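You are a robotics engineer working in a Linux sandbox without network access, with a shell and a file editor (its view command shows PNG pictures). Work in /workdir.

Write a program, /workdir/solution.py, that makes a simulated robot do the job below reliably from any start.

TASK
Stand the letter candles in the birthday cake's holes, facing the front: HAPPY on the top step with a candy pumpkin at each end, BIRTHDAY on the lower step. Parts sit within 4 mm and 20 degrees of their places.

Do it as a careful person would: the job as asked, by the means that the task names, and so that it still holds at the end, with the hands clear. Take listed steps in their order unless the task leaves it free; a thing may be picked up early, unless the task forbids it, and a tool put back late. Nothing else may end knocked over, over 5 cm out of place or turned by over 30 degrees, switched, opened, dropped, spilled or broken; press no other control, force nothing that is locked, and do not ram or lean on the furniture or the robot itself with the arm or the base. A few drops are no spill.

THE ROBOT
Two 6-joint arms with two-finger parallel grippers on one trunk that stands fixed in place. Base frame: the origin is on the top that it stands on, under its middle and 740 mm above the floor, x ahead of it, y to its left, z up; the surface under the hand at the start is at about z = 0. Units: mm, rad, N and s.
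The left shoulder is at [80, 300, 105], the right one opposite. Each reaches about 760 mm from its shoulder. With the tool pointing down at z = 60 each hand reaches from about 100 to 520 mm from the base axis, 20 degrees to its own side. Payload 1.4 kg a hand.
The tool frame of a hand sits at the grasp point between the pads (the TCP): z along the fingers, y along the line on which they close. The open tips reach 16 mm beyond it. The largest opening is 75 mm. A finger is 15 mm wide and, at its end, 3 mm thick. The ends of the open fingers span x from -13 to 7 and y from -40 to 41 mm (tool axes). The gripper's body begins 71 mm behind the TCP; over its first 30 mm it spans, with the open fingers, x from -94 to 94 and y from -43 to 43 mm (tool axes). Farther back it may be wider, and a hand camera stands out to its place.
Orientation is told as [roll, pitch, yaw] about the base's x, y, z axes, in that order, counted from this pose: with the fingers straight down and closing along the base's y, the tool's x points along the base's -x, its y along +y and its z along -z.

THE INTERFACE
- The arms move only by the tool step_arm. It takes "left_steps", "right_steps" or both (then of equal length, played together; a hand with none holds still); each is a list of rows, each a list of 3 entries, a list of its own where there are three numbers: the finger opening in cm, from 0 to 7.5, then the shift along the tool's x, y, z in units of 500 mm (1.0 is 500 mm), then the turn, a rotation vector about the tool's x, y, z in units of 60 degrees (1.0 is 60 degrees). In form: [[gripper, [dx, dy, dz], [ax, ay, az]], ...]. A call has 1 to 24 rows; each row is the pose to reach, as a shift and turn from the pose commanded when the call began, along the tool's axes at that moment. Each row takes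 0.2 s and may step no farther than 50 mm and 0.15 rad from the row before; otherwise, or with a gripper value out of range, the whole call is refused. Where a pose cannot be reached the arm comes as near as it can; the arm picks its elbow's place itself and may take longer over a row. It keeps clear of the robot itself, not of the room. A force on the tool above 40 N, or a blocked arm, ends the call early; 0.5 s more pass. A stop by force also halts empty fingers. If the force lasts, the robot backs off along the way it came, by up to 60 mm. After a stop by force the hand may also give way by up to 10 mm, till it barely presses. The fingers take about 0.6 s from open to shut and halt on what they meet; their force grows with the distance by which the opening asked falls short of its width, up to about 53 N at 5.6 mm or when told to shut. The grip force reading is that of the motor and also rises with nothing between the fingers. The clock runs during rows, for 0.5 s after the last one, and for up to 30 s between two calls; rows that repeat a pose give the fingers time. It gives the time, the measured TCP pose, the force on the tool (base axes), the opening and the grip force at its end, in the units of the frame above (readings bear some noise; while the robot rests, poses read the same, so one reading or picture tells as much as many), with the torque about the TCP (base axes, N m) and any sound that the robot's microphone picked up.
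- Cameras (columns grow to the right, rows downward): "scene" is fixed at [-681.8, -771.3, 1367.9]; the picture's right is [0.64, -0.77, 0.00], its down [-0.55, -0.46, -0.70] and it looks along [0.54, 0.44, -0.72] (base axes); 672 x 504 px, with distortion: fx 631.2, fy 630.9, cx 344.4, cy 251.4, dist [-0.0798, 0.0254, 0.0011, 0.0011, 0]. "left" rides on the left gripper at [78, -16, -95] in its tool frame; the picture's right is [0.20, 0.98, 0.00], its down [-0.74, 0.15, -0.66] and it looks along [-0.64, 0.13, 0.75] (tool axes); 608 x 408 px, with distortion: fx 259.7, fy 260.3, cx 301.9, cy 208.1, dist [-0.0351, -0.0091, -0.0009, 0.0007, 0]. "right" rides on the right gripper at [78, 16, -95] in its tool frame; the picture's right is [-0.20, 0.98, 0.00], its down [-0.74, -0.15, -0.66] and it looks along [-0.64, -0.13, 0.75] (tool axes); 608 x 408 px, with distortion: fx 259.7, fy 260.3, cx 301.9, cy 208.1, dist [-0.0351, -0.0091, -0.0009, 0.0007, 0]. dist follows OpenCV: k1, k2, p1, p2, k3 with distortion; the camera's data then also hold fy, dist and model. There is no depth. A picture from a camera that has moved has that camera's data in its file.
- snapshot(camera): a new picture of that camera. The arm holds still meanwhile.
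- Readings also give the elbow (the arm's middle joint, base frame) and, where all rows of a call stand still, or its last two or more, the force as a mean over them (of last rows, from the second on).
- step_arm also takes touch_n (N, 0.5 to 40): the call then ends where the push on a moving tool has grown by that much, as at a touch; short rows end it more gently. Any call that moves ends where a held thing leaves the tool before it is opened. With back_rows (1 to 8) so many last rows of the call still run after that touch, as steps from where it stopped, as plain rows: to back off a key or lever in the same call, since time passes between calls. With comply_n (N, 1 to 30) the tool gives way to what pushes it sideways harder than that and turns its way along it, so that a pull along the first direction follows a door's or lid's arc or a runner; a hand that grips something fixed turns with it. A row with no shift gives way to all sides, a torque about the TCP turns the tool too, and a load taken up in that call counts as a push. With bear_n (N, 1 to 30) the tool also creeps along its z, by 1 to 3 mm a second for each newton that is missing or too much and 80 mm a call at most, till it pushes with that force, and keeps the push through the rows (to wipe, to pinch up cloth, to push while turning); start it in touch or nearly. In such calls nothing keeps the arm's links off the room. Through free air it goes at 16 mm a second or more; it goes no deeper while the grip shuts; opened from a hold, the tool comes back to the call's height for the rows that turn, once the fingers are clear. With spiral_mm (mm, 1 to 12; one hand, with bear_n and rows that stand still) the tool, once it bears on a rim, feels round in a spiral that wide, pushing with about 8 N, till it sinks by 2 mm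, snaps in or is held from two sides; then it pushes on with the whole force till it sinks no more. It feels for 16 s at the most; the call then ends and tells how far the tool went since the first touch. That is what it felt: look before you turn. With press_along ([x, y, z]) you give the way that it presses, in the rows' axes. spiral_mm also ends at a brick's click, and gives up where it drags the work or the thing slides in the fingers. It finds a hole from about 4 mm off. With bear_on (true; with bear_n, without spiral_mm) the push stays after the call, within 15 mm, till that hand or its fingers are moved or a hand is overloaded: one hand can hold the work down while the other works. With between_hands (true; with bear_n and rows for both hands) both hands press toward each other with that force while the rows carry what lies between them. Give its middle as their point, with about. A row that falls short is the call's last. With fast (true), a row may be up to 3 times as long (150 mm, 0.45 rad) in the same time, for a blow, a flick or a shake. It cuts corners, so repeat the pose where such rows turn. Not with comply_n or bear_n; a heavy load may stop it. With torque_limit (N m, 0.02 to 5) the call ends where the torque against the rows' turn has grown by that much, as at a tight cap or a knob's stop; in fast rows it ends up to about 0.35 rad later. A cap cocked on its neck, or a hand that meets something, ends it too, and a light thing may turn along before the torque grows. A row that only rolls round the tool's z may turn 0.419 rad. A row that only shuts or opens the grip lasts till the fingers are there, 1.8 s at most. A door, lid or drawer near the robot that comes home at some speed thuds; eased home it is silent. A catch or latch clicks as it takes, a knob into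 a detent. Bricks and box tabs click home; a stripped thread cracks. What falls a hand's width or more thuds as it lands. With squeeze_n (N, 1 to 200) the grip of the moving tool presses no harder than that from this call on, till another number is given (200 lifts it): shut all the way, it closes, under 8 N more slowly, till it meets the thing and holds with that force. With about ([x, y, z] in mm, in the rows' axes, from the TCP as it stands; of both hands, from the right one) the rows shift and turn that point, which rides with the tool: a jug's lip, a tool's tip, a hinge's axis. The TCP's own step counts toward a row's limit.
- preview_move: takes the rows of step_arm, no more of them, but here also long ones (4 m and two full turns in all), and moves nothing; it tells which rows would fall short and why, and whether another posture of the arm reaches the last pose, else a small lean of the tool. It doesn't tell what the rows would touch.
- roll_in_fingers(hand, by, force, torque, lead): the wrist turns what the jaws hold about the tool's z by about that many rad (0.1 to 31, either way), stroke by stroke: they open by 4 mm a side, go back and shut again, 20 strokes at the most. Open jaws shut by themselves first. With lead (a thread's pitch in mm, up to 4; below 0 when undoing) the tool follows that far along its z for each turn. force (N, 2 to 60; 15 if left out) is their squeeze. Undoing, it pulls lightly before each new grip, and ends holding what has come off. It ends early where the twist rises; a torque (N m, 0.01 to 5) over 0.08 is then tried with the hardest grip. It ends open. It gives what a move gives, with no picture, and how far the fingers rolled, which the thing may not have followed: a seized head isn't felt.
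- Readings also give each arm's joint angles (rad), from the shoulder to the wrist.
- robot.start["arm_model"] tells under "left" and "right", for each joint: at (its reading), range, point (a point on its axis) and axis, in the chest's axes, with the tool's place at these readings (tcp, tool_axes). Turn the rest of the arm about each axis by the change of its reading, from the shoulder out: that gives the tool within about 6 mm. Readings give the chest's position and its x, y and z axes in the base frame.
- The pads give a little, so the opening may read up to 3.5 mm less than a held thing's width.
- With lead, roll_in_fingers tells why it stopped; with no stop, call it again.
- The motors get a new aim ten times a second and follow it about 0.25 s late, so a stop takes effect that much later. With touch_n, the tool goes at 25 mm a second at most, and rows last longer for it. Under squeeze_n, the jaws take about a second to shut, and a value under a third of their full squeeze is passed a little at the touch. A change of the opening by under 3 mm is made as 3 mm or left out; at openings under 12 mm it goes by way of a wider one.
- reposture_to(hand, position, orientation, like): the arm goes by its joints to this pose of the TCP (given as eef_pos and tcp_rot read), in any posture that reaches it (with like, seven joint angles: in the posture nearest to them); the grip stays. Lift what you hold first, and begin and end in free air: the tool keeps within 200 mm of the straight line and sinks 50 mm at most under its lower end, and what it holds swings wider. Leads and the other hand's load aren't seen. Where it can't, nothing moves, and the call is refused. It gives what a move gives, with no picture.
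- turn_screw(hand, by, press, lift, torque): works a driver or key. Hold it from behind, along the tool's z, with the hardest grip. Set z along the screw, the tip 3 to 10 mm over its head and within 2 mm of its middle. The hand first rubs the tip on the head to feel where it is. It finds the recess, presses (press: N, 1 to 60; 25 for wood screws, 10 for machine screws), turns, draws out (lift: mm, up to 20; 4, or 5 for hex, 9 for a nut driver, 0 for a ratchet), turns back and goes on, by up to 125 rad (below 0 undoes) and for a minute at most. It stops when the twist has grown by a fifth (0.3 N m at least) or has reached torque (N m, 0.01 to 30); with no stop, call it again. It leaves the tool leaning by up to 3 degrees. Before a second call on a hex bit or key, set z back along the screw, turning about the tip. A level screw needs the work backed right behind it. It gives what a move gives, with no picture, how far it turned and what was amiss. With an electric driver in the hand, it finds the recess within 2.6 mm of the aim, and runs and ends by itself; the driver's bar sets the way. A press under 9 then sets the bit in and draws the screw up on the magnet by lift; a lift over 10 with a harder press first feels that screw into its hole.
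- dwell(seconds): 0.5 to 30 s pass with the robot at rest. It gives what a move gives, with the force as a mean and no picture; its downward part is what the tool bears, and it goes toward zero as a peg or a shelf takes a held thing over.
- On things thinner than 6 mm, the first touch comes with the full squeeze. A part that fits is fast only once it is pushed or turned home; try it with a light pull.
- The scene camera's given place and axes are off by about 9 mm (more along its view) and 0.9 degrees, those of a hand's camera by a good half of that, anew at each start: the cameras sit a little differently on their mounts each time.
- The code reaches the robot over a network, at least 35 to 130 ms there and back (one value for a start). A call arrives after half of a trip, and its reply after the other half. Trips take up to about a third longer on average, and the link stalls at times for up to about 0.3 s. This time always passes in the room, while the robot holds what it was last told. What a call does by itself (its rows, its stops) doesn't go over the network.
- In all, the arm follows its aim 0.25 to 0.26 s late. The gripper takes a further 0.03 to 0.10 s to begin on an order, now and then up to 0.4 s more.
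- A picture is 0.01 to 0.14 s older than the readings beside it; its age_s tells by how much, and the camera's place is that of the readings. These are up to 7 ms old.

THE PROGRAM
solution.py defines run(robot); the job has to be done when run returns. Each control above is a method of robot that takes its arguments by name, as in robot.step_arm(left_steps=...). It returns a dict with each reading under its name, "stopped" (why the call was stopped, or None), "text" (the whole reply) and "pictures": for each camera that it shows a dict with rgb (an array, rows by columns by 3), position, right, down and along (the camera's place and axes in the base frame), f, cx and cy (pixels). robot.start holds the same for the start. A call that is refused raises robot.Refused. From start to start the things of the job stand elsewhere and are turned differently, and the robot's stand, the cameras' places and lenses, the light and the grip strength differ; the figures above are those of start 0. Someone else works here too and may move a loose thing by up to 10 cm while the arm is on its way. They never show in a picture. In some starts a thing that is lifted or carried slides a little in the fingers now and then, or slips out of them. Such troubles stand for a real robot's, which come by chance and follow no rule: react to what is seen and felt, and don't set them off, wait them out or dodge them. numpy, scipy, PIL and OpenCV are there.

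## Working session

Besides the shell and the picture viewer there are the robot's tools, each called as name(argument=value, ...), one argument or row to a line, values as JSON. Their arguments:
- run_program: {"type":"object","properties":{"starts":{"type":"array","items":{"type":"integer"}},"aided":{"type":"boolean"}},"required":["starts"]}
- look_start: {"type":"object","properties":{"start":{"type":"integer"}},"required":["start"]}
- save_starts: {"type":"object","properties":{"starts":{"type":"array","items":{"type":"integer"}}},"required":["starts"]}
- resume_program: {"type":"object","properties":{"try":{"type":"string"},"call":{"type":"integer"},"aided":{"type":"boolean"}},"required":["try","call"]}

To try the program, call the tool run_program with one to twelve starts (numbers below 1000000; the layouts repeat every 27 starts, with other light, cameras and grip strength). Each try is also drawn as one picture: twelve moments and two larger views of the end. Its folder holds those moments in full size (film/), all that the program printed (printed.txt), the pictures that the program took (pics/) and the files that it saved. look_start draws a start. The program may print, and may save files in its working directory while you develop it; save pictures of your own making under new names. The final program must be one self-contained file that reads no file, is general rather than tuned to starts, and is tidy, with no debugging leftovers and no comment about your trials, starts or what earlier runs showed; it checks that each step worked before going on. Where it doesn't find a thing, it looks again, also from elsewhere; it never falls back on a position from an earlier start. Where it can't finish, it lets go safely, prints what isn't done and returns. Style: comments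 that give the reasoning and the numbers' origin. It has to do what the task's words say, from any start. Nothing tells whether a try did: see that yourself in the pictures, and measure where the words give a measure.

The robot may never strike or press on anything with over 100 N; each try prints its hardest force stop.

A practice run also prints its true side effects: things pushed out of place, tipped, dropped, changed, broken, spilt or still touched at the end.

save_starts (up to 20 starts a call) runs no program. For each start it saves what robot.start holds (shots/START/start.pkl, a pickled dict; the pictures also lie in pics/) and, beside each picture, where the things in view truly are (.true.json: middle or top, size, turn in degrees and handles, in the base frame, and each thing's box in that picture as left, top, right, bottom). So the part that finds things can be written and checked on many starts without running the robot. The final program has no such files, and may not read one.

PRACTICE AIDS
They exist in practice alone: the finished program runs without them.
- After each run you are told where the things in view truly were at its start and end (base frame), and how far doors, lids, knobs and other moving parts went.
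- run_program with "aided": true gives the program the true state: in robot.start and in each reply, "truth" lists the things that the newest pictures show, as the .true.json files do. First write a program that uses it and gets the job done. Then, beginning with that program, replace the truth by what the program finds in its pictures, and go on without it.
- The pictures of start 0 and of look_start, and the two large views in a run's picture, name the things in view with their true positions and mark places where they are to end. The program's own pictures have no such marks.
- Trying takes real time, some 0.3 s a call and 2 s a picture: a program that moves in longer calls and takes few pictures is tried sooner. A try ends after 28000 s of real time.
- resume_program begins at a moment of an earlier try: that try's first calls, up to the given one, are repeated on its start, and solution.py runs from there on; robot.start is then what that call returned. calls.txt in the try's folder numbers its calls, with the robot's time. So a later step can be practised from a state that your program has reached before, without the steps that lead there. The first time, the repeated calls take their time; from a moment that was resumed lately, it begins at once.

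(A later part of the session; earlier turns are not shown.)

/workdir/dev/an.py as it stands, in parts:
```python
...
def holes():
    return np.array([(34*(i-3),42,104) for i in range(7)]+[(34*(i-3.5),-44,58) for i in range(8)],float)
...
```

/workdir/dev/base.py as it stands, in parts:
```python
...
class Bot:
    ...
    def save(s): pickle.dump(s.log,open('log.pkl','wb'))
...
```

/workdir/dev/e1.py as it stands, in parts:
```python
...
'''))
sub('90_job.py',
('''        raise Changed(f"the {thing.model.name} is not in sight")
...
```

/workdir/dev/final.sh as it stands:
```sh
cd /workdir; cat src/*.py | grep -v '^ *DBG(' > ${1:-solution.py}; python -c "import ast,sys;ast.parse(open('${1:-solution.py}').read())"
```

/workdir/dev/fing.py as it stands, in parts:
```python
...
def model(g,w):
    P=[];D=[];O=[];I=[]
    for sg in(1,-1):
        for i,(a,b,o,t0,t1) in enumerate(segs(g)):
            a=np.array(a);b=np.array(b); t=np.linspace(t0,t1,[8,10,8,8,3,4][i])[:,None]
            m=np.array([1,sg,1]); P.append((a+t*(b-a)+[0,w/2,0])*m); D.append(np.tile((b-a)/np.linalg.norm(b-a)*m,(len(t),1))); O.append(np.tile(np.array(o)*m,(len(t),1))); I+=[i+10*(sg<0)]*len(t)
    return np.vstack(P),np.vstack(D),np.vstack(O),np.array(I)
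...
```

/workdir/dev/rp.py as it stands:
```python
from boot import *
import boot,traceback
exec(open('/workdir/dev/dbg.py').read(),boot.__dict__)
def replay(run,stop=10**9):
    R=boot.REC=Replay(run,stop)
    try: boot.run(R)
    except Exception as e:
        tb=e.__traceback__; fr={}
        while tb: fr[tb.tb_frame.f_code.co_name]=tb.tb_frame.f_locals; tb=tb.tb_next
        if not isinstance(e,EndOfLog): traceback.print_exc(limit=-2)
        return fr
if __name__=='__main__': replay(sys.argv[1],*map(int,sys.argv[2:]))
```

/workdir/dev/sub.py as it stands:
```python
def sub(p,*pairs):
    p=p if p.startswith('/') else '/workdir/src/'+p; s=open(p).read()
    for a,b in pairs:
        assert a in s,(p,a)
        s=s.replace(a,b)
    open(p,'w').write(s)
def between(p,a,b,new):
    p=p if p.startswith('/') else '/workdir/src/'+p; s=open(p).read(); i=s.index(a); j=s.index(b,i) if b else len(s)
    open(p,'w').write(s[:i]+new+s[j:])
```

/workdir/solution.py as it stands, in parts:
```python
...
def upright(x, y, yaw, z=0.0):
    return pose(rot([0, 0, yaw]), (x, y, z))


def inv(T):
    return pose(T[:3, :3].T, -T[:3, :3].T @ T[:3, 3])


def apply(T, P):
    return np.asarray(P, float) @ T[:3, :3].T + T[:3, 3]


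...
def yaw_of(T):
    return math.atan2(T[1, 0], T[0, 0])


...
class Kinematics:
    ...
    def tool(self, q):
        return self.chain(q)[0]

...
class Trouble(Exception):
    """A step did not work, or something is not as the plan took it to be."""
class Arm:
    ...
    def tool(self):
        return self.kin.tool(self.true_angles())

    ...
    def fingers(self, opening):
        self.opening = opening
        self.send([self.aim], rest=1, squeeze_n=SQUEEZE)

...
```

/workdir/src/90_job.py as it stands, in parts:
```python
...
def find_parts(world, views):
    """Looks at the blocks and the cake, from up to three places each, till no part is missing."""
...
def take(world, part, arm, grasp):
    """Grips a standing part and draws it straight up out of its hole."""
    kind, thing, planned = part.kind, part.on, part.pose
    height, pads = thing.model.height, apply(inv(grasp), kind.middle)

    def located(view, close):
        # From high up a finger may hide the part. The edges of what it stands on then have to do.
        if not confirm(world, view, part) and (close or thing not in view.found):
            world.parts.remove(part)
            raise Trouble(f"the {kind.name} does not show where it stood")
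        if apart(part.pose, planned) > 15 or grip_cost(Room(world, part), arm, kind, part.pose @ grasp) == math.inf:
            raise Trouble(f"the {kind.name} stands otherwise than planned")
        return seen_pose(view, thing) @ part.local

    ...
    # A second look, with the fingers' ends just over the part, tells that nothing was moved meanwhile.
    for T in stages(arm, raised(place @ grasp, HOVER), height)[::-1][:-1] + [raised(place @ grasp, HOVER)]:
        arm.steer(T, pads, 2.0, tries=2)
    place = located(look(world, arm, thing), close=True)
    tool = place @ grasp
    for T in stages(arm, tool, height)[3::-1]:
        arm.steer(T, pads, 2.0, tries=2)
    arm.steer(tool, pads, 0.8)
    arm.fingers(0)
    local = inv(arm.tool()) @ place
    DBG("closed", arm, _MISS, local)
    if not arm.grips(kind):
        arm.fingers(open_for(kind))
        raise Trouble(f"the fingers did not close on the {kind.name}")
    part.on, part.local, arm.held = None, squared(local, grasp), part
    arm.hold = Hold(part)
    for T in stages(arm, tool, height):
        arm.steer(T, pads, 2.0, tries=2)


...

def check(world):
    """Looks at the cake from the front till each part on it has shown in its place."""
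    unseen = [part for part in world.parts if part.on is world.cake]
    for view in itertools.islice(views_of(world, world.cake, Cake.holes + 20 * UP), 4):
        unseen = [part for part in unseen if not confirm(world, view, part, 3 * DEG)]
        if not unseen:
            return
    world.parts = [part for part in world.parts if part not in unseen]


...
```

View /workdir/view/a.png

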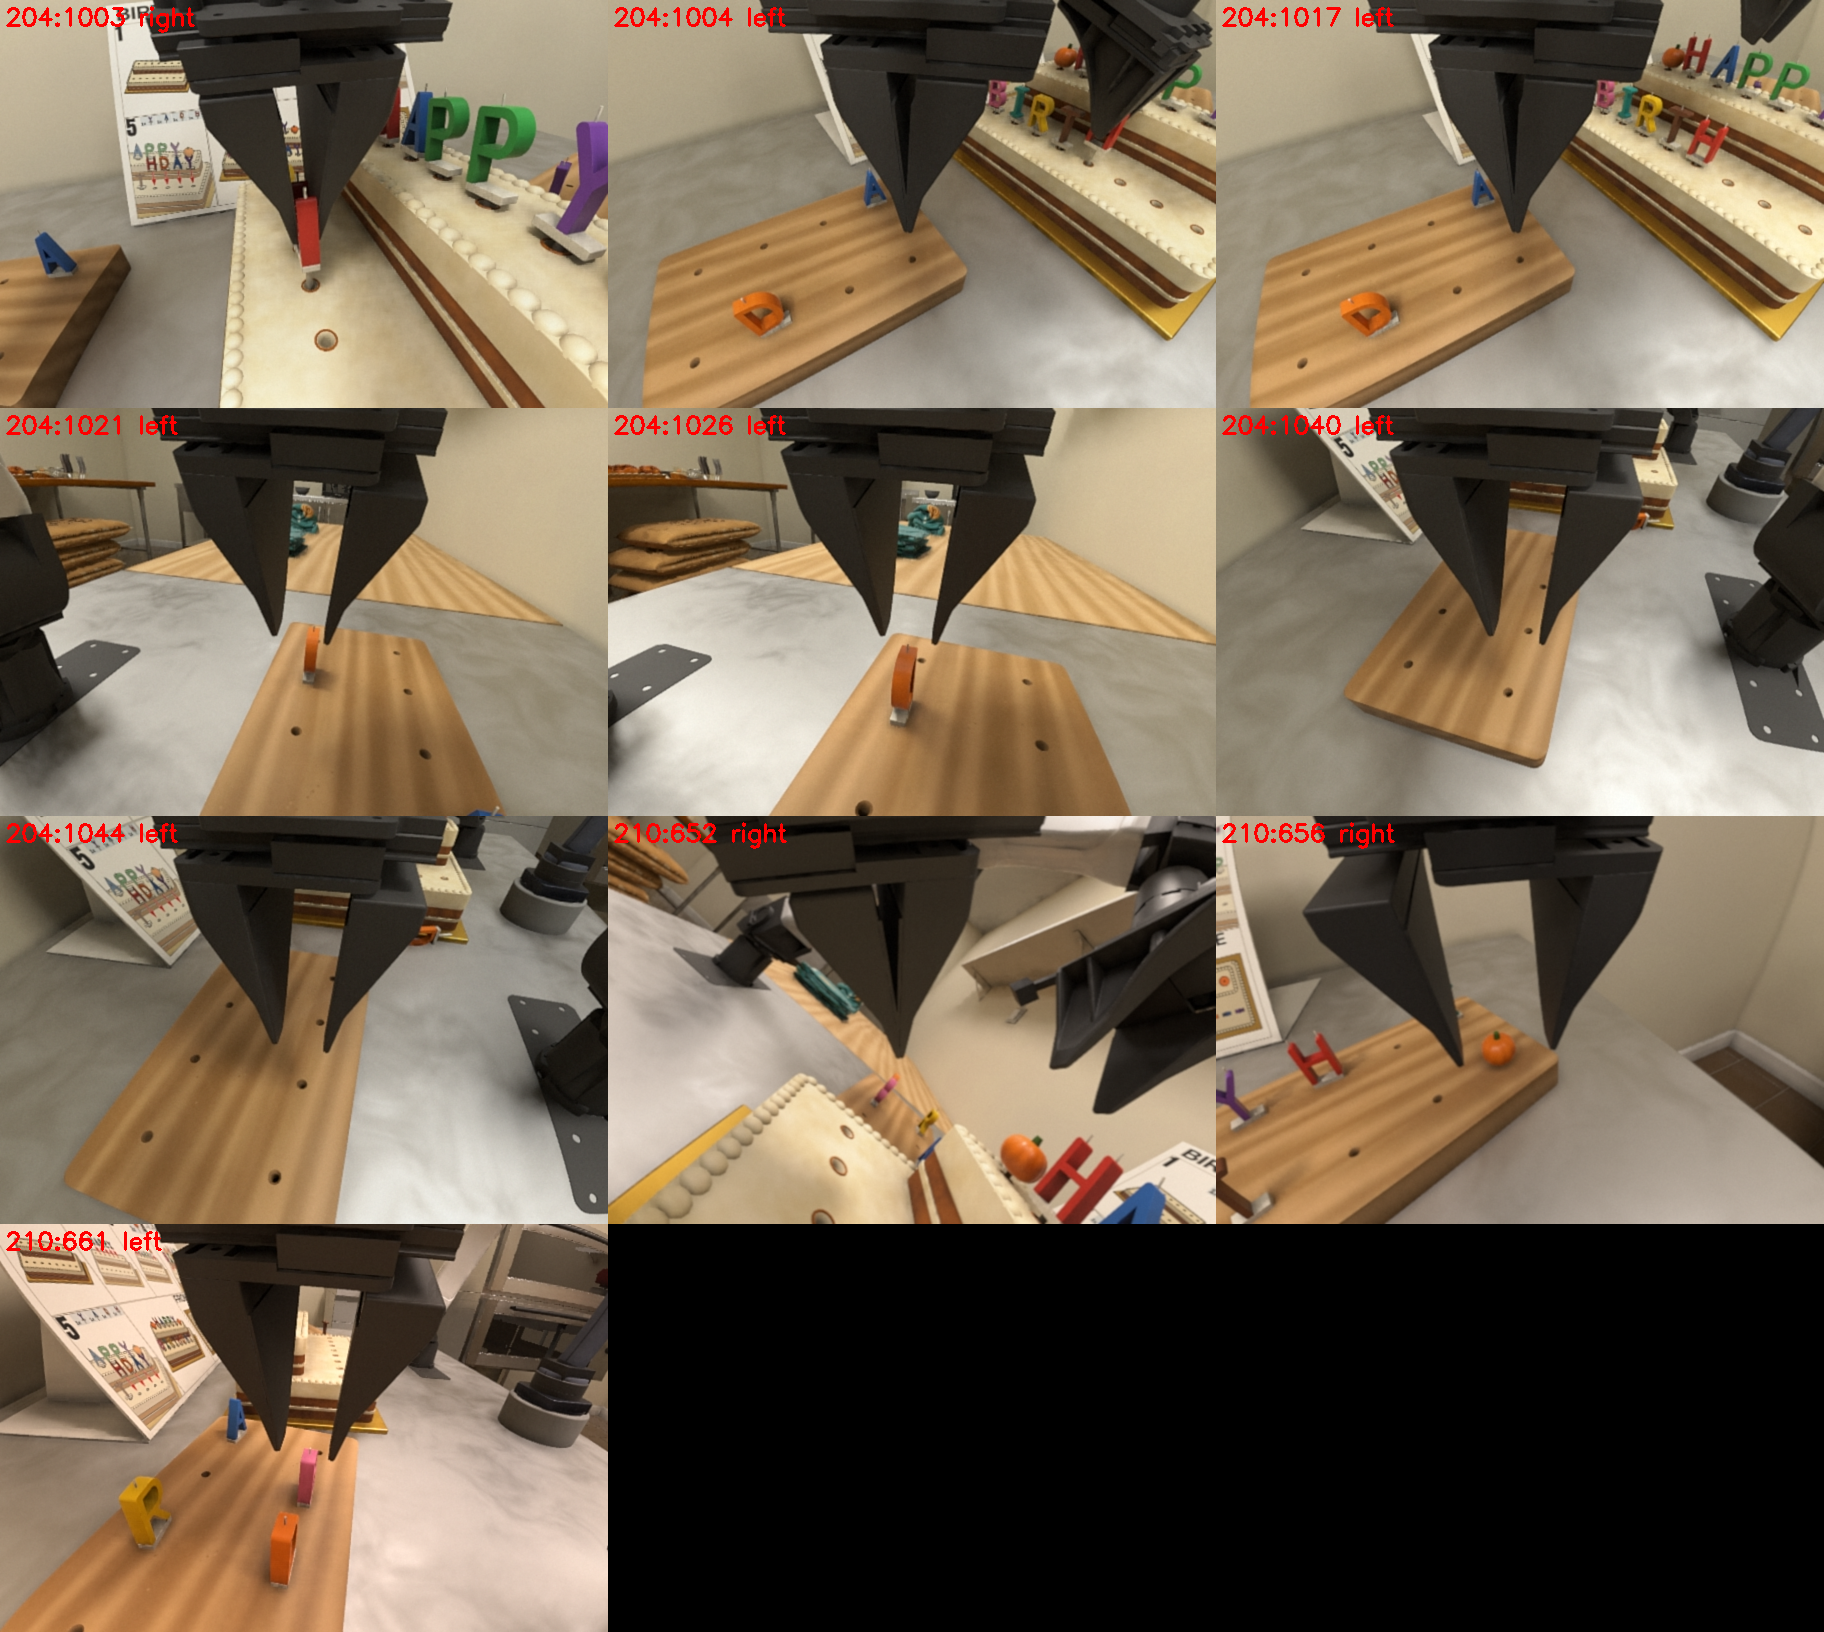

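```bash
cd /workdir/dev; cp -r ../src ../src_old31; python - <<'EOF'
from sub import *
sub('90_job.py',
('''            raise Trouble(f"the {kind.name} stands otherwise than planned")
''','''            # The next plan takes it as upright on its seat; a fit 3 mm too low would leave the fingers no room.
            part.local = upright(*part.local[:2, 3], yaw_of(part.local), rests_at)
            raise Trouble(f"the {kind.name} stands otherwise than planned")
'''),
('''    height, pads = thing.model.height, apply(inv(grasp), kind.middle)
''','''    height, pads = thing.model.height, apply(inv(grasp), kind.middle)
    rests_at = min(thing.model.holes[:, 2] + thing.model.seat, key=lambda z: abs(z - part.local[2, 3]))
'''),
('''    arm.fingers(0)
    local = inv(arm.tool()) @ place
''','''    local = inv(arm.tool()) @ place
    with contextlib.suppress(Trouble):  # after a stop, too, the opening tells whether the part is held
        arm.fingers(0)
        local = inv(arm.tool()) @ place
'''),
('''            check(world)
            find_parts(world, [])
''','''            check(world)
            # What is still on a block may have been misjudged there, so it is looked for afresh.
            world.parts = [part for part in world.parts if part.on is world.cake]
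            find_parts(world, [])
'''))
EOF
cd ..; sh dev/final.sh; diff dev/final_031.py solution.py; awk 'length>120' solution.py | wc -l; cp solution.py dev/final_032.py
(cd dev; timeout 50 python rp.py 028_start155 130 | grep -aE "Trying|MOVE|closed|Error|Trace")
for d in runs/030_* runs/031_*; do echo $d $(date -r $d/film.png +%T) $(ls -tr --time-style=+%T -l $d/pics | sed -n '2p;$p' | awk '{print $6}'); done; nproc
```

```text
1837a1838
>     rests_at = min(thing.model.holes[:, 2] + thing.model.seat, key=lambda z: abs(z - part.local[2, 3]))
1844a1846,1847
>             # The next plan takes it as upright on its seat; a fit 3 mm too low would leave the fingers no room.
>             part.local = upright(*part.local[:2, 3], yaw_of(part.local), rests_at)
1858d1860
<     arm.fingers(0)
1859a1862,1864
>     with contextlib.suppress(Trouble):  # after a stop, too, the opening tells whether the part is held
>         arm.fingers(0)
>         local = inv(arm.tool()) @ place
2028a2034,2035
>             # What is still on a block may have been misjudged there, so it is looked for afresh.
>             world.parts = [part for part in world.parts if part.on is world.cake]
0
runs/030_start191 00:00:00 00:00:00 00:00:00
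runs/030_start192 00:00:00 00:00:00 00:00:00
runs/030_start193 00:00:00 00:00:00 00:00:00
runs/030_start194 00:00:00 00:00:00 00:00:00
runs/030_start195 00:00:00 00:00:00 00:00:00
runs/030_start196 00:00:00 00:00:00 00:00:00
runs/030_start197 00:00:00 00:00:00 00:00:00
runs/030_start198 00:00:00 00:00:00 00:00:00
runs/030_start199 00:00:00 00:00:00 00:00:00
runs/030_start200 00:00:00 00:00:00 00:00:00
runs/031_start201 00:00:00 00:00:00 00:00:00
runs/031_start202 00:00:00 00:00:00 00:00:00
runs/031_start203 00:00:00 00:00:00 00:00:00
runs/031_start204 00:00:00 00:00:00 00:00:00
runs/031_start205 00:00:00 00:00:00 00:00:00
runs/031_start206 00:00:00 00:00:00 00:00:00
runs/031_start207 00:00:00 00:00:00 00:00:00
runs/031_start208 00:00:00 00:00:00 00:00:00
runs/031_start209 00:00:00 00:00:00 00:00:00
runs/031_start210 00:00:00 00:00:00 00:00:00
2
```

```bash
cd /workdir && python -c "import ast;ast.parse(open('solution.py').read());print('ok')" && cmp solution.py dev/final_032.py && wc -l solution.py; pgrep -af python | head
```

```text
ok
2043 solution.py
```

run_program(
  starts=[211,212,213,214,215,216],
)

```text
start 211: the program ran to its end; ended at 1813 s after 1130 calls; force stops 0; side effects: none; picture: runs/032_start211/film.png
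truly, at the start (base frame, mm): birthday cake middle [289.0, -74.0, 52.0], turned -87.0 degrees; candy pumpkin middle [386.0, 228.0, 31.0], turned -93.0 degrees; letter h candle middle [303.0, -383.0, 37.0], turned -102.0 degrees; letter a candle middle [327.0, 352.0, 37.0], turned -97.0 degrees; letter p candle middle [379.0, -443.0, 37.0], turned -97.0 degrees; letter p candle middle [298.0, 187.0, 37.0], turned -90.0 degrees; letter y candle middle [386.0, -331.0, 37.0], turned -86.0 degrees; candy pumpkin middle [296.0, -495.0, 31.0], turned -102.0 degrees; letter b candle middle [307.0, 242.0, 37.0], turned -97.0 degrees; letter i candle middle [376.0, -499.0, 37.0], turned -97.0 degrees; letter r candle middle [396.0, 283.0, 37.0], turned -90.0 degrees; letter t candle middle [306.0, -327.0, 37.0], turned -86.0 degrees; letter h candle middle [383.0, -387.0, 37.0], turned -102.0 degrees; letter d candle middle [317.0, 297.0, 37.0], turned -97.0 degrees; letter a candle middle [376.0, 173.0, 37.0], turned -104.0 degrees; letter y candle middle [406.0, 338.0, 37.0], turned -90.0 degrees
truly, at the end (base frame, mm): birthday cake middle [289.0, -74.0, 52.0], turned -87.0 degrees; candy pumpkin middle [327.0, 29.0, 111.0], turned -80.0 degrees; letter h candle middle [329.0, -6.0, 117.0], turned -87.0 degrees; letter a candle middle [331.0, -38.0, 117.0], turned -89.0 degrees; letter p candle middle [333.0, -104.0, 117.0], turned -89.0 degrees; letter p candle middle [330.0, -70.0, 117.0], turned -83.0 degrees; letter y candle middle [250.0, -194.0, 71.0], turned -88.0 degrees; candy pumpkin middle [336.0, -173.0, 111.0], turned -9.0 degrees; letter b candle middle [238.0, 44.0, 71.0], turned -83.0 degrees; letter i candle middle [240.0, 10.0, 71.0], turned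 -84.0 degrees; letter r candle middle [241.0, -24.0, 71.0], turned -85.0 degrees; letter t candle middle [243.0, -58.0, 71.0], turned -88.0 degrees; letter h candle middle [247.0, -95.0, 71.0], turned -88.0 degrees; letter d candle middle [247.0, -125.0, 71.0], turned -87.0 degrees; letter a candle middle [248.0, -163.0, 71.0], turned -87.0 degrees; letter y candle middle [333.0, -138.0, 117.0], turned -87.0 degrees
Trying again: the right arm can't reach
Trying again: the cake has been moved
Trying again: the pumpkin stands otherwise than planned
All 15 parts stand in their holes.

start 212: the program ran to its end; ended at 1790 s after 1123 calls; force stops 0; side effects: none; picture: runs/032_start212/film.png
truly, at the start (base frame, mm): birthday cake middle [328.0, 91.0, 52.0], turned -89.0 degrees; candy pumpkin middle [449.0, 399.0, 31.0], turned -84.0 degrees; letter h candle middle [350.0, -198.0, 37.0], turned -112.0 degrees; letter a candle middle [371.0, 513.0, 37.0], turned -88.0 degrees; letter p candle middle [416.0, -271.0, 37.0], turned -107.0 degrees; letter p candle middle [368.0, 345.0, 37.0], turned -81.0 degrees; letter y candle middle [441.0, -162.0, 37.0], turned -96.0 degrees; candy pumpkin middle [325.0, -307.0, 31.0], turned -112.0 degrees; letter b candle middle [369.0, 401.0, 37.0], turned -88.0 degrees; letter i candle middle [403.0, -325.0, 37.0], turned -107.0 degrees; letter r candle middle [450.0, 455.0, 37.0], turned -81.0 degrees; letter t candle middle [363.0, -144.0, 37.0], turned -96.0 degrees; letter h candle middle [428.0, -216.0, 37.0], turned -112.0 degrees; letter d candle middle [370.0, 457.0, 37.0], turned -88.0 degrees; letter a candle middle [447.0, 343.0, 37.0], turned -95.0 degrees; letter y candle middle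 [451.0, 511.0, 37.0], turned -81.0 degrees
truly, at the end (base frame, mm): birthday cake middle [329.0, 90.0, 52.0], turned -89.0 degrees; candy pumpkin middle [369.0, 193.0, 111.0], turned 103.0 degrees; letter h candle middle [368.0, 161.0, 117.0], turned -85.0 degrees; letter a candle middle [286.0, 3.0, 71.0], turned -89.0 degrees; letter p candle middle [371.0, 59.0, 117.0], turned -89.0 degrees; letter p candle middle [370.0, 93.0, 117.0], turned -89.0 degrees; letter y candle middle [371.0, 25.0, 117.0], turned -88.0 degrees; candy pumpkin middle [373.0, -10.0, 111.0], turned 18.0 degrees; letter b candle middle [282.0, 210.0, 71.0], turned -77.0 degrees; letter i candle middle [283.0, 173.0, 71.0], turned -88.0 degrees; letter r candle middle [284.0, 142.0, 71.0], turned -90.0 degrees; letter t candle middle [286.0, 107.0, 71.0], turned -88.0 degrees; letter h candle middle [286.0, 71.0, 71.0], turned -89.0 degrees; letter d candle middle [285.0, 40.0, 71.0], turned -89.0 degrees; letter a candle middle [369.0, 127.0, 117.0], turned -85.0 degrees; letter y candle middle [287.0, -31.0, 71.0], turned -89.0 degrees
Trying again: the A stands otherwise than planned
All 15 parts stand in their holes.

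start 213: the program ran to its end; ended at 1823 s after 1160 calls; force stops 0; side effects: none; picture: runs/032_start213/film.png
truly, at the start (base frame, mm): birthday cake middle [279.0, -25.0, 52.0], turned -91.0 degrees; candy pumpkin middle [380.0, 308.0, 31.0], turned -64.0 degrees; letter h candle middle [299.0, -328.0, 37.0], turned -82.0 degrees; letter a candle middle [268.0, 387.0, 37.0], turned -68.0 degrees; letter p candle middle [392.0, -357.0, 37.0], turned -77.0 degrees; letter p candle middle [323.0, 229.0, 37.0], turned -61.0 degrees; letter y candle middle [359.0, -250.0, 37.0], turned -66.0 degrees; candy pumpkin middle [332.0, -435.0, 31.0], turned -82.0 degrees; letter b candle middle [304.0, 281.0, 37.0], turned -68.0 degrees; letter i candle middle [409.0, -411.0, 37.0], turned -77.0 degrees; letter r candle middle [362.0, 361.0, 37.0], turned -61.0 degrees; letter t candle middle [282.0, -274.0, 37.0], turned -66.0 degrees; letter h candle middle [375.0, -304.0, 37.0], turned -82.0 degrees; letter d candle middle [286.0, 334.0, 37.0], turned -68.0 degrees; letter a candle middle [398.0, 255.0, 37.0], turned -75.0 degrees; letter y candle middle [343.0, 413.0, 37.0], turned -61.0 degrees
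truly, at the end (base frame, mm): birthday cake middle [279.0, -25.0, 52.0], turned -91.0 degrees; candy pumpkin middle [323.0, 75.0, 111.0], turned -70.0 degrees; letter h candle middle [322.0, 44.0, 117.0], turned -91.0 degrees; letter a candle middle [321.0, 10.0, 117.0], turned -90.0 degrees; letter p candle middle [320.0, -58.0, 117.0], turned -90.0 degrees; letter p candle middle [320.0, -24.0, 117.0], turned -88.0 degrees; letter y candle middle [319.0, -93.0, 117.0], turned -92.0 degrees; candy pumpkin middle [318.0, -127.0, 111.0], turned 19.0 degrees; letter b candle middle [238.0, 97.0, 71.0], turned -91.0 degrees; letter i candle middle [236.0, 62.0, 71.0], turned -91.0 degrees; letter r candle middle [236.0, 29.0, 71.0], turned -91.0 degrees; letter t candle middle [236.0, -6.0, 71.0], turned -91.0 degrees; letter h candle middle [235.0, -42.0, 71.0], turned -92.0 degrees; letter d candle middle [234.0, -73.0, 71.0], turned -91.0 degrees; letter a candle middle [233.0, -111.0, 71.0], turned -91.0 degrees; letter y candle middle [233.0, -143.0, 71.0], turned -91.0 degrees
Trying again: the P stands otherwise than planned
Trying again: the R stands otherwise than planned
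All 15 parts stand in their holes.

start 214: the program ran to its end; ended at 1923 s after 1241 calls; force stops 0; side effects: none; picture: runs/032_start214/film.png
truly, at the start (base frame, mm): birthday cake middle [330.0, 71.0, 52.0], turned -14.0 degrees; candy pumpkin middle [408.0, 359.0, 31.0], turned -84.0 degrees; letter h candle middle [355.0, -230.0, 37.0], turned -107.0 degrees; letter a candle middle [331.0, 473.0, 37.0], turned -88.0 degrees; letter p candle middle [427.0, -296.0, 37.0], turned -102.0 degrees; letter p candle middle [327.0, 305.0, 37.0], turned -81.0 degrees; letter y candle middle [442.0, -185.0, 37.0], turned -91.0 degrees; candy pumpkin middle [340.0, -341.0, 31.0], turned -107.0 degrees; letter b candle middle [328.0, 361.0, 37.0], turned -88.0 degrees; letter i candle middle [419.0, -352.0, 37.0], turned -102.0 degrees; letter r candle middle [410.0, 415.0, 37.0], turned -81.0 degrees; letter t candle middle [363.0, -174.0, 37.0], turned -91.0 degrees; letter h candle middle [435.0, -241.0, 37.0], turned -107.0 degrees; letter d candle middle [330.0, 417.0, 37.0], turned -88.0 degrees; letter a candle middle [407.0, 303.0, 37.0], turned -95.0 degrees; letter y candle middle [411.0, 471.0, 37.0], turned -81.0 degrees
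truly, at the end (base frame, mm): birthday cake middle [329.0, 70.0, 52.0], turned -14.0 degrees; candy pumpkin middle [438.0, 87.0, 111.0], turned -5.0 degrees; letter h candle middle [275.0, 128.0, 117.0], turned -14.0 degrees; letter a candle middle [305.0, 120.0, 117.0], turned -15.0 degrees; letter p candle middle [338.0, 112.0, 117.0], turned -14.0 degrees; letter p candle middle [371.0, 104.0, 117.0], turned -14.0 degrees; letter y candle middle [435.0, 0.0, 71.0], turned -14.0 degrees; candy pumpkin middle [240.0, 136.0, 111.0], turned -7.0 degrees; letter b candle middle [202.0, 57.0, 71.0], turned -15.0 degrees; letter i candle middle [238.0, 49.0, 71.0], turned -13.0 degrees; letter r candle middle [268.0, 40.0, 71.0], turned -14.0 degrees; letter t candle middle [301.0, 32.0, 71.0], turned -14.0 degrees; letter h candle middle [337.0, 23.0, 71.0], turned -15.0 degrees; letter d candle middle [367.0, 16.0, 71.0], turned -14.0 degrees; letter a candle middle [401.0, 6.0, 71.0], turned -14.0 degrees; letter y candle middle [407.0, 95.0, 117.0], turned -14.0 degrees
All 15 parts stand in their holes.

start 215: the program ran to its end; ended at 1650 s after 1064 calls; force stops 0; side effects: none; picture: runs/032_start215/film.png
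truly, at the start (base frame, mm): birthday cake middle [284.0, -75.0, 52.0], turned -93.0 degrees; candy pumpkin middle [400.0, 240.0, 31.0], turned -85.0 degrees; letter h candle middle [293.0, -362.0, 37.0], turned -121.0 degrees; letter a candle middle [325.0, 356.0, 37.0], turned -89.0 degrees; letter p candle middle [347.0, -444.0, 37.0], turned -116.0 degrees; letter p candle middle [318.0, 188.0, 37.0], turned -82.0 degrees; letter y candle middle [389.0, -340.0, 37.0], turned -105.0 degrees; candy pumpkin middle [251.0, -466.0, 31.0], turned -121.0 degrees; letter b candle middle [320.0, 244.0, 37.0], turned -89.0 degrees; letter i candle middle [326.0, -496.0, 37.0], turned -116.0 degrees; letter r candle middle [402.0, 296.0, 37.0], turned -82.0 degrees; letter t candle middle [314.0, -310.0, 37.0], turned -105.0 degrees; letter h candle middle [368.0, -392.0, 37.0], turned -121.0 degrees; letter d candle middle [322.0, 300.0, 37.0], turned -89.0 degrees; letter a candle middle [398.0, 184.0, 37.0], turned -96.0 degrees; letter y candle middle [405.0, 352.0, 37.0], turned -82.0 degrees
truly, at the end (base frame, mm): birthday cake middle [284.0, -74.0, 52.0], turned -93.0 degrees; candy pumpkin middle [332.0, 26.0, 111.0], turned -84.0 degrees; letter h candle middle [332.0, -10.0, 117.0], turned -90.0 degrees; letter a candle middle [234.0, -158.0, 71.0], turned -93.0 degrees; letter p candle middle [325.0, -109.0, 117.0], turned -98.0 degrees; letter p candle middle [325.0, -75.0, 117.0], turned -89.0 degrees; letter y candle middle [233.0, -190.0, 71.0], turned -94.0 degrees; candy pumpkin middle [319.0, -180.0, 111.0], turned 15.0 degrees; letter b candle middle [247.0, 49.0, 71.0], turned -92.0 degrees; letter i candle middle [247.0, 13.0, 71.0], turned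 -91.0 degrees; letter r candle middle [243.0, -19.0, 71.0], turned -92.0 degrees; letter t candle middle [241.0, -55.0, 71.0], turned -94.0 degrees; letter h candle middle [238.0, -90.0, 71.0], turned -94.0 degrees; letter d candle middle [237.0, -121.0, 71.0], turned -93.0 degrees; letter a candle middle [330.0, -43.0, 117.0], turned -91.0 degrees; letter y candle middle [321.0, -146.0, 117.0], turned -95.0 degrees
All 15 parts stand in their holes.

start 216: the program ran to its end; ended at 1581 s after 1022 calls; force stops 0; side effects: none; picture: runs/032_start216/film.png
truly, at the start (base frame, mm): birthday cake middle [266.0, -16.0, 52.0], turned -91.0 degrees; candy pumpkin middle [357.0, 258.0, 31.0], turned -82.0 degrees; letter h candle middle [287.0, -302.0, 37.0], turned -109.0 degrees; letter a candle middle [275.0, 369.0, 37.0], turned -86.0 degrees; letter p candle middle [357.0, -370.0, 37.0], turned -104.0 degrees; letter p candle middle [278.0, 201.0, 37.0], turned -79.0 degrees; letter y candle middle [375.0, -260.0, 37.0], turned -93.0 degrees; candy pumpkin middle [268.0, -412.0, 31.0], turned -109.0 degrees; letter b candle middle [277.0, 257.0, 37.0], turned -86.0 degrees; letter i candle middle [347.0, -426.0, 37.0], turned -104.0 degrees; letter r candle middle [356.0, 314.0, 37.0], turned -79.0 degrees; letter t candle middle [297.0, -246.0, 37.0], turned -93.0 degrees; letter h candle middle [366.0, -315.0, 37.0], turned -109.0 degrees; letter d candle middle [276.0, 313.0, 37.0], turned -86.0 degrees; letter a candle middle [358.0, 202.0, 37.0], turned -93.0 degrees; letter y candle middle [355.0, 370.0, 37.0], turned -79.0 degrees
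truly, at the end (base frame, mm): birthday cake middle [266.0, -16.0, 52.0], turned -91.0 degrees; candy pumpkin middle [310.0, 84.0, 111.0], turned -54.0 degrees; letter h candle middle [222.0, -32.0, 71.0], turned -91.0 degrees; letter a candle middle [309.0, 16.0, 117.0], turned -91.0 degrees; letter p candle middle [308.0, -49.0, 117.0], turned -92.0 degrees; letter p candle middle [308.0, -15.0, 117.0], turned -91.0 degrees; letter y candle middle [306.0, -84.0, 117.0], turned -92.0 degrees; candy pumpkin middle [306.0, -117.0, 111.0], turned 18.0 degrees; letter b candle middle [225.0, 106.0, 71.0], turned -91.0 degrees; letter i candle middle [224.0, 69.0, 71.0], turned -89.0 degrees; letter r candle middle [224.0, 38.0, 71.0], turned -91.0 degrees; letter t candle middle [223.0, 1.0, 71.0], turned -83.0 degrees; letter h candle middle [310.0, 51.0, 117.0], turned -91.0 degrees; letter d candle middle [221.0, -64.0, 71.0], turned -91.0 degrees; letter a candle middle [220.0, -101.0, 71.0], turned -91.0 degrees; letter y candle middle [219.0, -132.0, 71.0], turned -97.0 degrees
All 15 parts stand in their holes.
```

```bash
cd /workdir && cat dev/measure30.py | head -60; for n in 211 212 213 214 215 216; do ls runs/032_start$n/pics/*.png | tail -1; ls runs/032_start$n; done; ls runs/031_start206/pics/*.png | tail -3
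```

```text
import numpy as np
R={
191:((222,26,-93),"@270,124,111,-102 H269,93,117,-97 A268,57,117,-93 P265,25,117,-95 P261,-9,117,-92 Y259,-43,117,-95 @259,-77,111,32 B184,149,71,-90 I185,113,71,-93 R182,80,71,-93 T179,45,71,-94 H177,10,71,-94 D175,-22,71,-92 A173,-56,71,-93 Y170,-90,71,-93"),
192:((333,19,-23),"@442,18,111,-15 H285,83,117,-22 A395,-55,71,-23 P379,45,117,-22 P348,57,117,-21 Y427,-69,71,-23 @254,97,111,14 B205,24,71,-22 I239,9,71,-23 R268,-2,71,-23 T299,-15,71,-23 H334,-29,71,-23 D362,-41,71,-22 A319,72,117,-23 Y413,33,117,-23"),
193:((327,21,90),"@285,124,111,-171 H285,-47,117,89 A286,-14,117,91 P285,20,117,89 P285,54,117,89 Y285,89,117,89 @285,-80,111,-99 B371,-99,71,90 I371,-64,71,90 R371,-31,71,90 T371,3,71,90 H371,40,71,90 D371,72,71,90 A369,106,71,91 Y371,142,71,91"),
194:((273,-28,-13),"@381,-11,110,8 H217,30,117,-14 A248,20,117,-13 P281,12,117,-11 P314,5,117,-13 Y380,-97,71,-13 @184,36,111,23 B146,-44,71,-13 I182,-53,71,-14 R212,-59,71,-13 T246,-66,71,-13 H280,-77,71,-11 D313,-82,71,-13 A347,-90,71,-13 Y347,-3,117,-13"),
195:((367,-82,-88),"@405,20,111,-49 H408,-14,117,-88 A408,-46,117,-88 P409,-79,117,-89 P409,-113,117,-88 Y327,-203,71,-89 @412,-182,111,21 B319,38,71,-88 I320,2,71,-88 R322,-31,71,-88 T322,-65,71,-88 H323,-100,71,-89 D324,-132,71,-88 A327,-168,71,-82 Y410,-147,117,-89"),
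196:((343,-14,179),"@241,-54,111,-81 H412,-56,117,179 A260,31,71,179 P344,-56,117,179 P310,-55,117,179 Y224,33,71,179 @443,-57,111,-72 B464,29,71,179 I429,29,71,179 R395,30,71,180 T362,30,71,179 H327,29,71,-180 D294,31,71,180 A376,-58,117,179 Y276,-55,117,179"),
197:((326,50,-16),"@434,62,111,-8 H274,109,117,-16 A303,99,117,-16 P369,82,117,-17 P336,90,117,-16 Y427,-25,71,-16 @238,118,111,4 B198,41,71,-16 I233,31,71,-16 R263,22,71,-16 T298,12,71,-17 H329,4,71,-16 D361,-6,71,-16 A396,-16,71,-16 Y402,72,117,-16"),
198:((338,119,-92),"@383,219,111,-84 H381,185,117,-92 P379,86,117,-92 P379,120,117,-92 Y291,1,71,-92 @377,15,111,18 B297,241,71,-92 I298,206,71,-92 R295,173,71,-92 T294,139,71,-92 H293,103,71,-92 D292,71,71,-92 A291,37,71,-92 Y377,52,117,-92"),
199:((284,31,-90),"@326,132,111,-82 H240,15,71,-90 A324,65,117,-90 P325,33,117,-90 P326,-1,117,-90 Y325,-35,117,-90 @325,-69,110,6 B240,152,71,-90 I242,116,71,-90 R240,84,71,-90 T240,48,71,-90 H325,98,117,-91 D239,-18,71,-90 A240,-53,71,-90 Y240,-89,71,-90"),
200:((278,11,-18),"@389,20,111,140 H226,70,117,-18 A258,63,117,-18 P289,51,117,-18 P322,40,117,-16 Y377,-69,71,-18 @193,83,110,90 B150,7,71,-22 I184,-5,71,-18 R214,-15,71,-18 T249,-27,71,-21 H281,-37,71,-19 D312,-47,71,-20 A345,-57,71,-18 Y356,32,117,-19")}
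H=np.array([(34*(i-3),42) for i in range(7)]+[(34*(i-3.5),-44) for i in range(8)]); W="@HAPPY@BIRTHDAY"
for s,((cx,cy,a),t) in R.items():
    c,n=np.cos(np.radians(a)),np.sin(np.radians(a)); got=['_']*15; D=[];Y=[];PY=[]
    for p in t.split():
        x,y,z,yaw=map(float,p[1:].split(',')); u=np.array([c*(x-cx)+n*(y-cy),-n*(x-cx)+c*(y-cy)])
        d=np.linalg.norm(H-u,axis=1); k=d.argmin(); got[k]=p[0]; D.append(d[k]); (Y if p[0]!='@' else PY).append(abs((yaw-a+180)%360-180))
    print(s,''.join(got),''.join(got)==W,'worst mm %.1f'%max(D),'worst letter yaw',max(Y),'pumpkin yaw',PY)
runs/032_start211/pics/996_left.png
calls.txt
film
film.png
pics
printed.txt
solution.py
runs/032_start212/pics/991_right.png
calls.txt
film
film.png
pics
printed.txt
solution.py
runs/032_start213/pics/996_left.png
calls.txt
film
film.png
pics
printed.txt
solution.py
runs/032_start214/pics/995_left.png
calls.txt
film
film.png
pics
printed.txt
solution.py
runs/032_start215/pics/989_left.png
calls.txt
film
film.png
pics
printed.txt
solution.py
runs/032_start216/pics/991_right.png
calls.txt
film
film.png
pics
printed.txt
solution.py
runs/031_start206/pics/977_right.png
runs/031_start206/pics/980_left.png
runs/031_start206/pics/985_left.png
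```

View /workdir/runs/032_start212/film.png

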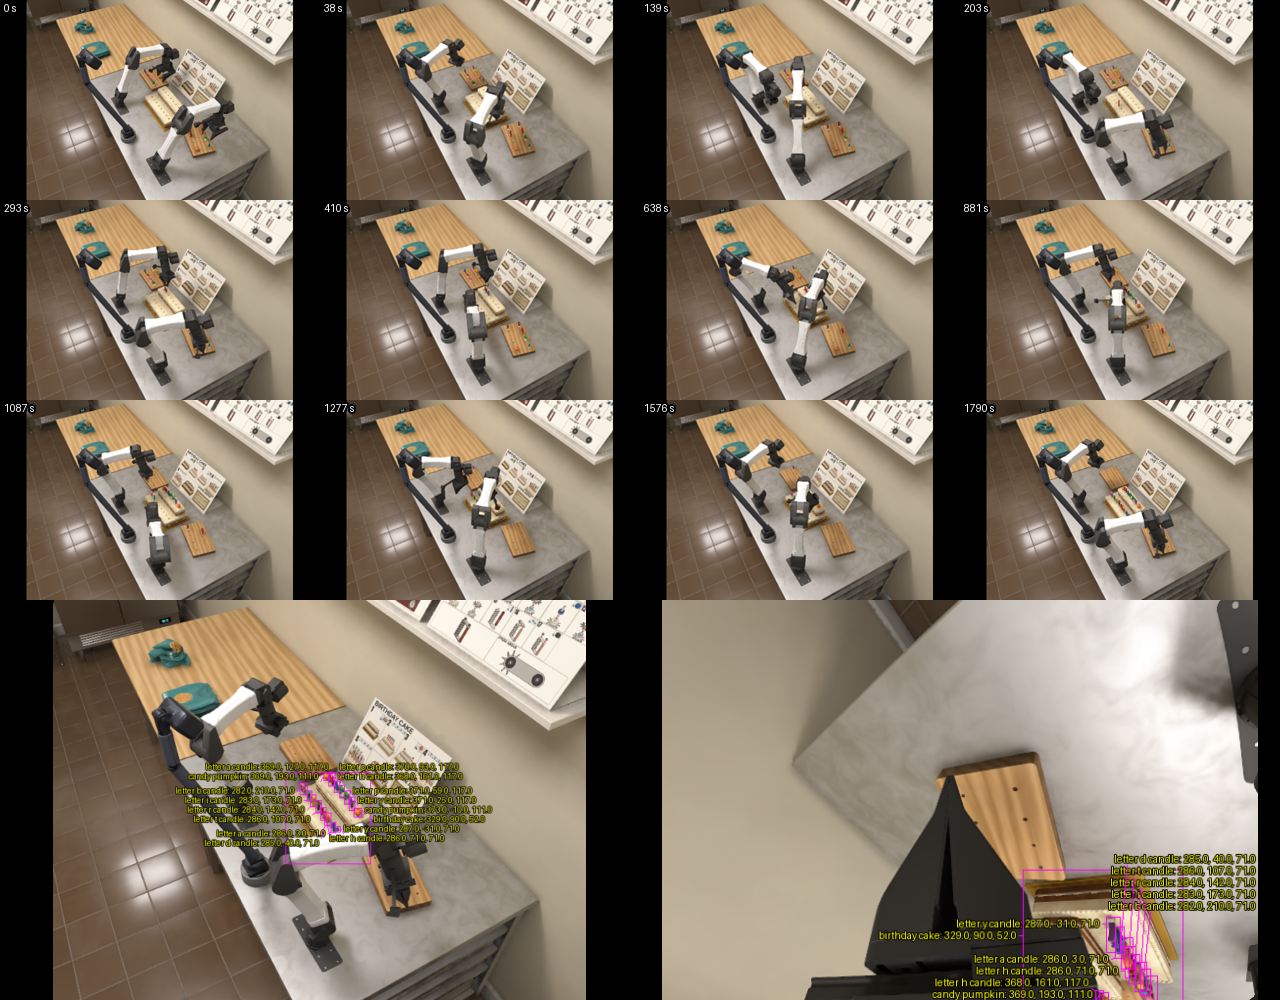

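```bash
cd /workdir && cat > dev/measure32.py <<'E'
import numpy as np
R={
211:((289,-74,-87),"@327,29,111,-80 H329,-6,117,-87 A331,-38,117,-89 P333,-104,117,-89 P330,-70,117,-83 Y250,-194,71,-88 @336,-173,111,-9 B238,44,71,-83 I240,10,71,-84 R241,-24,71,-85 T243,-58,71,-88 H247,-95,71,-88 D247,-125,71,-87 A248,-163,71,-87 Y333,-138,117,-87"),
212:((329,90,-89),"@369,193,111,103 H368,161,117,-85 A286,3,71,-89 P371,59,117,-89 P370,93,117,-89 Y371,25,117,-88 @373,-10,111,18 B282,210,71,-77 I283,173,71,-88 R284,142,71,-90 T286,107,71,-88 H286,71,71,-89 D285,40,71,-89 A369,127,117,-85 Y287,-31,71,-89"),
213:((279,-25,-91),"@323,75,111,-70 H322,44,117,-91 A321,10,117,-90 P320,-58,117,-90 P320,-24,117,-88 Y319,-93,117,-92 @318,-127,111,19 B238,97,71,-91 I236,62,71,-91 R236,29,71,-91 T236,-6,71,-91 H235,-42,71,-92 D234,-73,71,-91 A233,-111,71,-91 Y233,-143,71,-91"),
214:((329,70,-14),"@438,87,111,-5 H275,128,117,-14 A305,120,117,-15 P338,112,117,-14 P371,104,117,-14 Y435,0,71,-14 @240,136,111,-7 B202,57,71,-15 I238,49,71,-13 R268,40,71,-14 T301,32,71,-14 H337,23,71,-15 D367,16,71,-14 A401,6,71,-14 Y407,95,117,-14"),
215:((284,-74,-93),"@332,26,111,-84 H332,-10,117,-90 A234,-158,71,-93 P325,-109,117,-98 P325,-75,117,-89 Y233,-190,71,-94 @319,-180,111,15 B247,49,71,-92 I247,13,71,-91 R243,-19,71,-92 T241,-55,71,-94 H238,-90,71,-94 D237,-121,71,-93 A330,-43,117,-91 Y321,-146,117,-95"),
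216:((266,-16,-91),"@310,84,111,-54 H222,-32,71,-91 A309,16,117,-91 P308,-49,117,-92 P308,-15,117,-91 Y306,-84,117,-92 @306,-117,111,18 B225,106,71,-91 I224,69,71,-89 R224,38,71,-91 T223,1,71,-83 H310,51,117,-91 D221,-64,71,-91 A220,-101,71,-91 Y219,-132,71,-97")}
H=np.array([(34*(i-3),42) for i in range(7)]+[(34*(i-3.5),-44) for i in range(8)]); W="@HAPPY@BIRTHDAY"
for s,((cx,cy,a),t) in R.items():
    c,n=np.cos(np.radians(a)),np.sin(np.radians(a)); got=['_']*15; D=[];Y=[];PY=[]
    for p in t.split():
        x,y,z,yaw=map(float,p[1:].split(',')); u=np.array([c*(x-cx)+n*(y-cy),-n*(x-cx)+c*(y-cy)])
        d=np.linalg.norm(H-u,axis=1); k=d.argmin(); got[k]=p[0]; D.append((round(d[k],1),p[0],tuple(np.round(u-H[k],1)))); (Y if p[0]!='@' else PY).append(abs((yaw-a+180)%360-180))
    print(s,''.join(got),''.join(got)==W,'worst',[(float(a),b,[float(v) for v in e]) for a,b,e in sorted(D)[-2:]],'worst letter yaw',max(Y),'pumpkin yaw',PY)
E
python dev/measure32.py
python - <<'E'
import glob,os
from PIL import Image, ImageDraw
runs=['032_start%d'%n for n in range(211,217)]
W=Image.new('RGB',(608*3,408*2))
for i,r in enumerate(runs):
    f=sorted(glob.glob(f'/workdir/runs/{r}/pics/*.png'),key=lambda p:int(os.path.basename(p).split('_')[0]))[-1]
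    im=Image.open(f).convert('RGB').rotate(180); ImageDraw.Draw(im).text((5,5),r+' '+os.path.basename(f),fill='red')
    W.paste(im,(608*(i%3),408*(i//3)))
W.save('/workdir/dev/last32.png')
E
cmp solution.py runs/032_start216/solution.py && echo same
```

```text
211 @HAPPY@BIRTHDAY True worst [(2.4, 'A', [1.7, -1.6]), (2.7, 'H', [2.2, 1.5])] worst letter yaw 4.0 pumpkin yaw [7.0, 78.0]
212 @HAPPY@BIRTHDAY True worst [(2.7, 'A', [-2.3, -1.4]), (2.9, 'H', [-2.3, -1.8])] worst letter yaw 12.0 pumpkin yaw [168.0, 107.0]
213 @HAPPY@BIRTHDAY True worst [(2.2, 'R', [-2.2, 0.1]), (2.4, 'B', [-2.3, 0.9])] worst letter yaw 3.0 pumpkin yaw [21.0, 110.0]
214 @HAPPY@BIRTHDAY True worst [(2.2, 'H', [2.1, 0.3]), (2.4, 'I', [1.8, 1.6])] worst letter yaw 1.0 pumpkin yaw [9.0, 7.0]
215 @HAPPY@BIRTHDAY True worst [(2.5, 'I', [0.1, 2.5]), (3.0, 'H', [1.6, 2.6])] worst letter yaw 5.0 pumpkin yaw [9.0, 108.0]
216 @HAPPY@BIRTHDAY True worst [(2.4, 'Y', [-2.2, -1.0]), (2.5, 'R', [-2.3, 1.1])] worst letter yaw 8.0 pumpkin yaw [37.0, 109.0]
same
```

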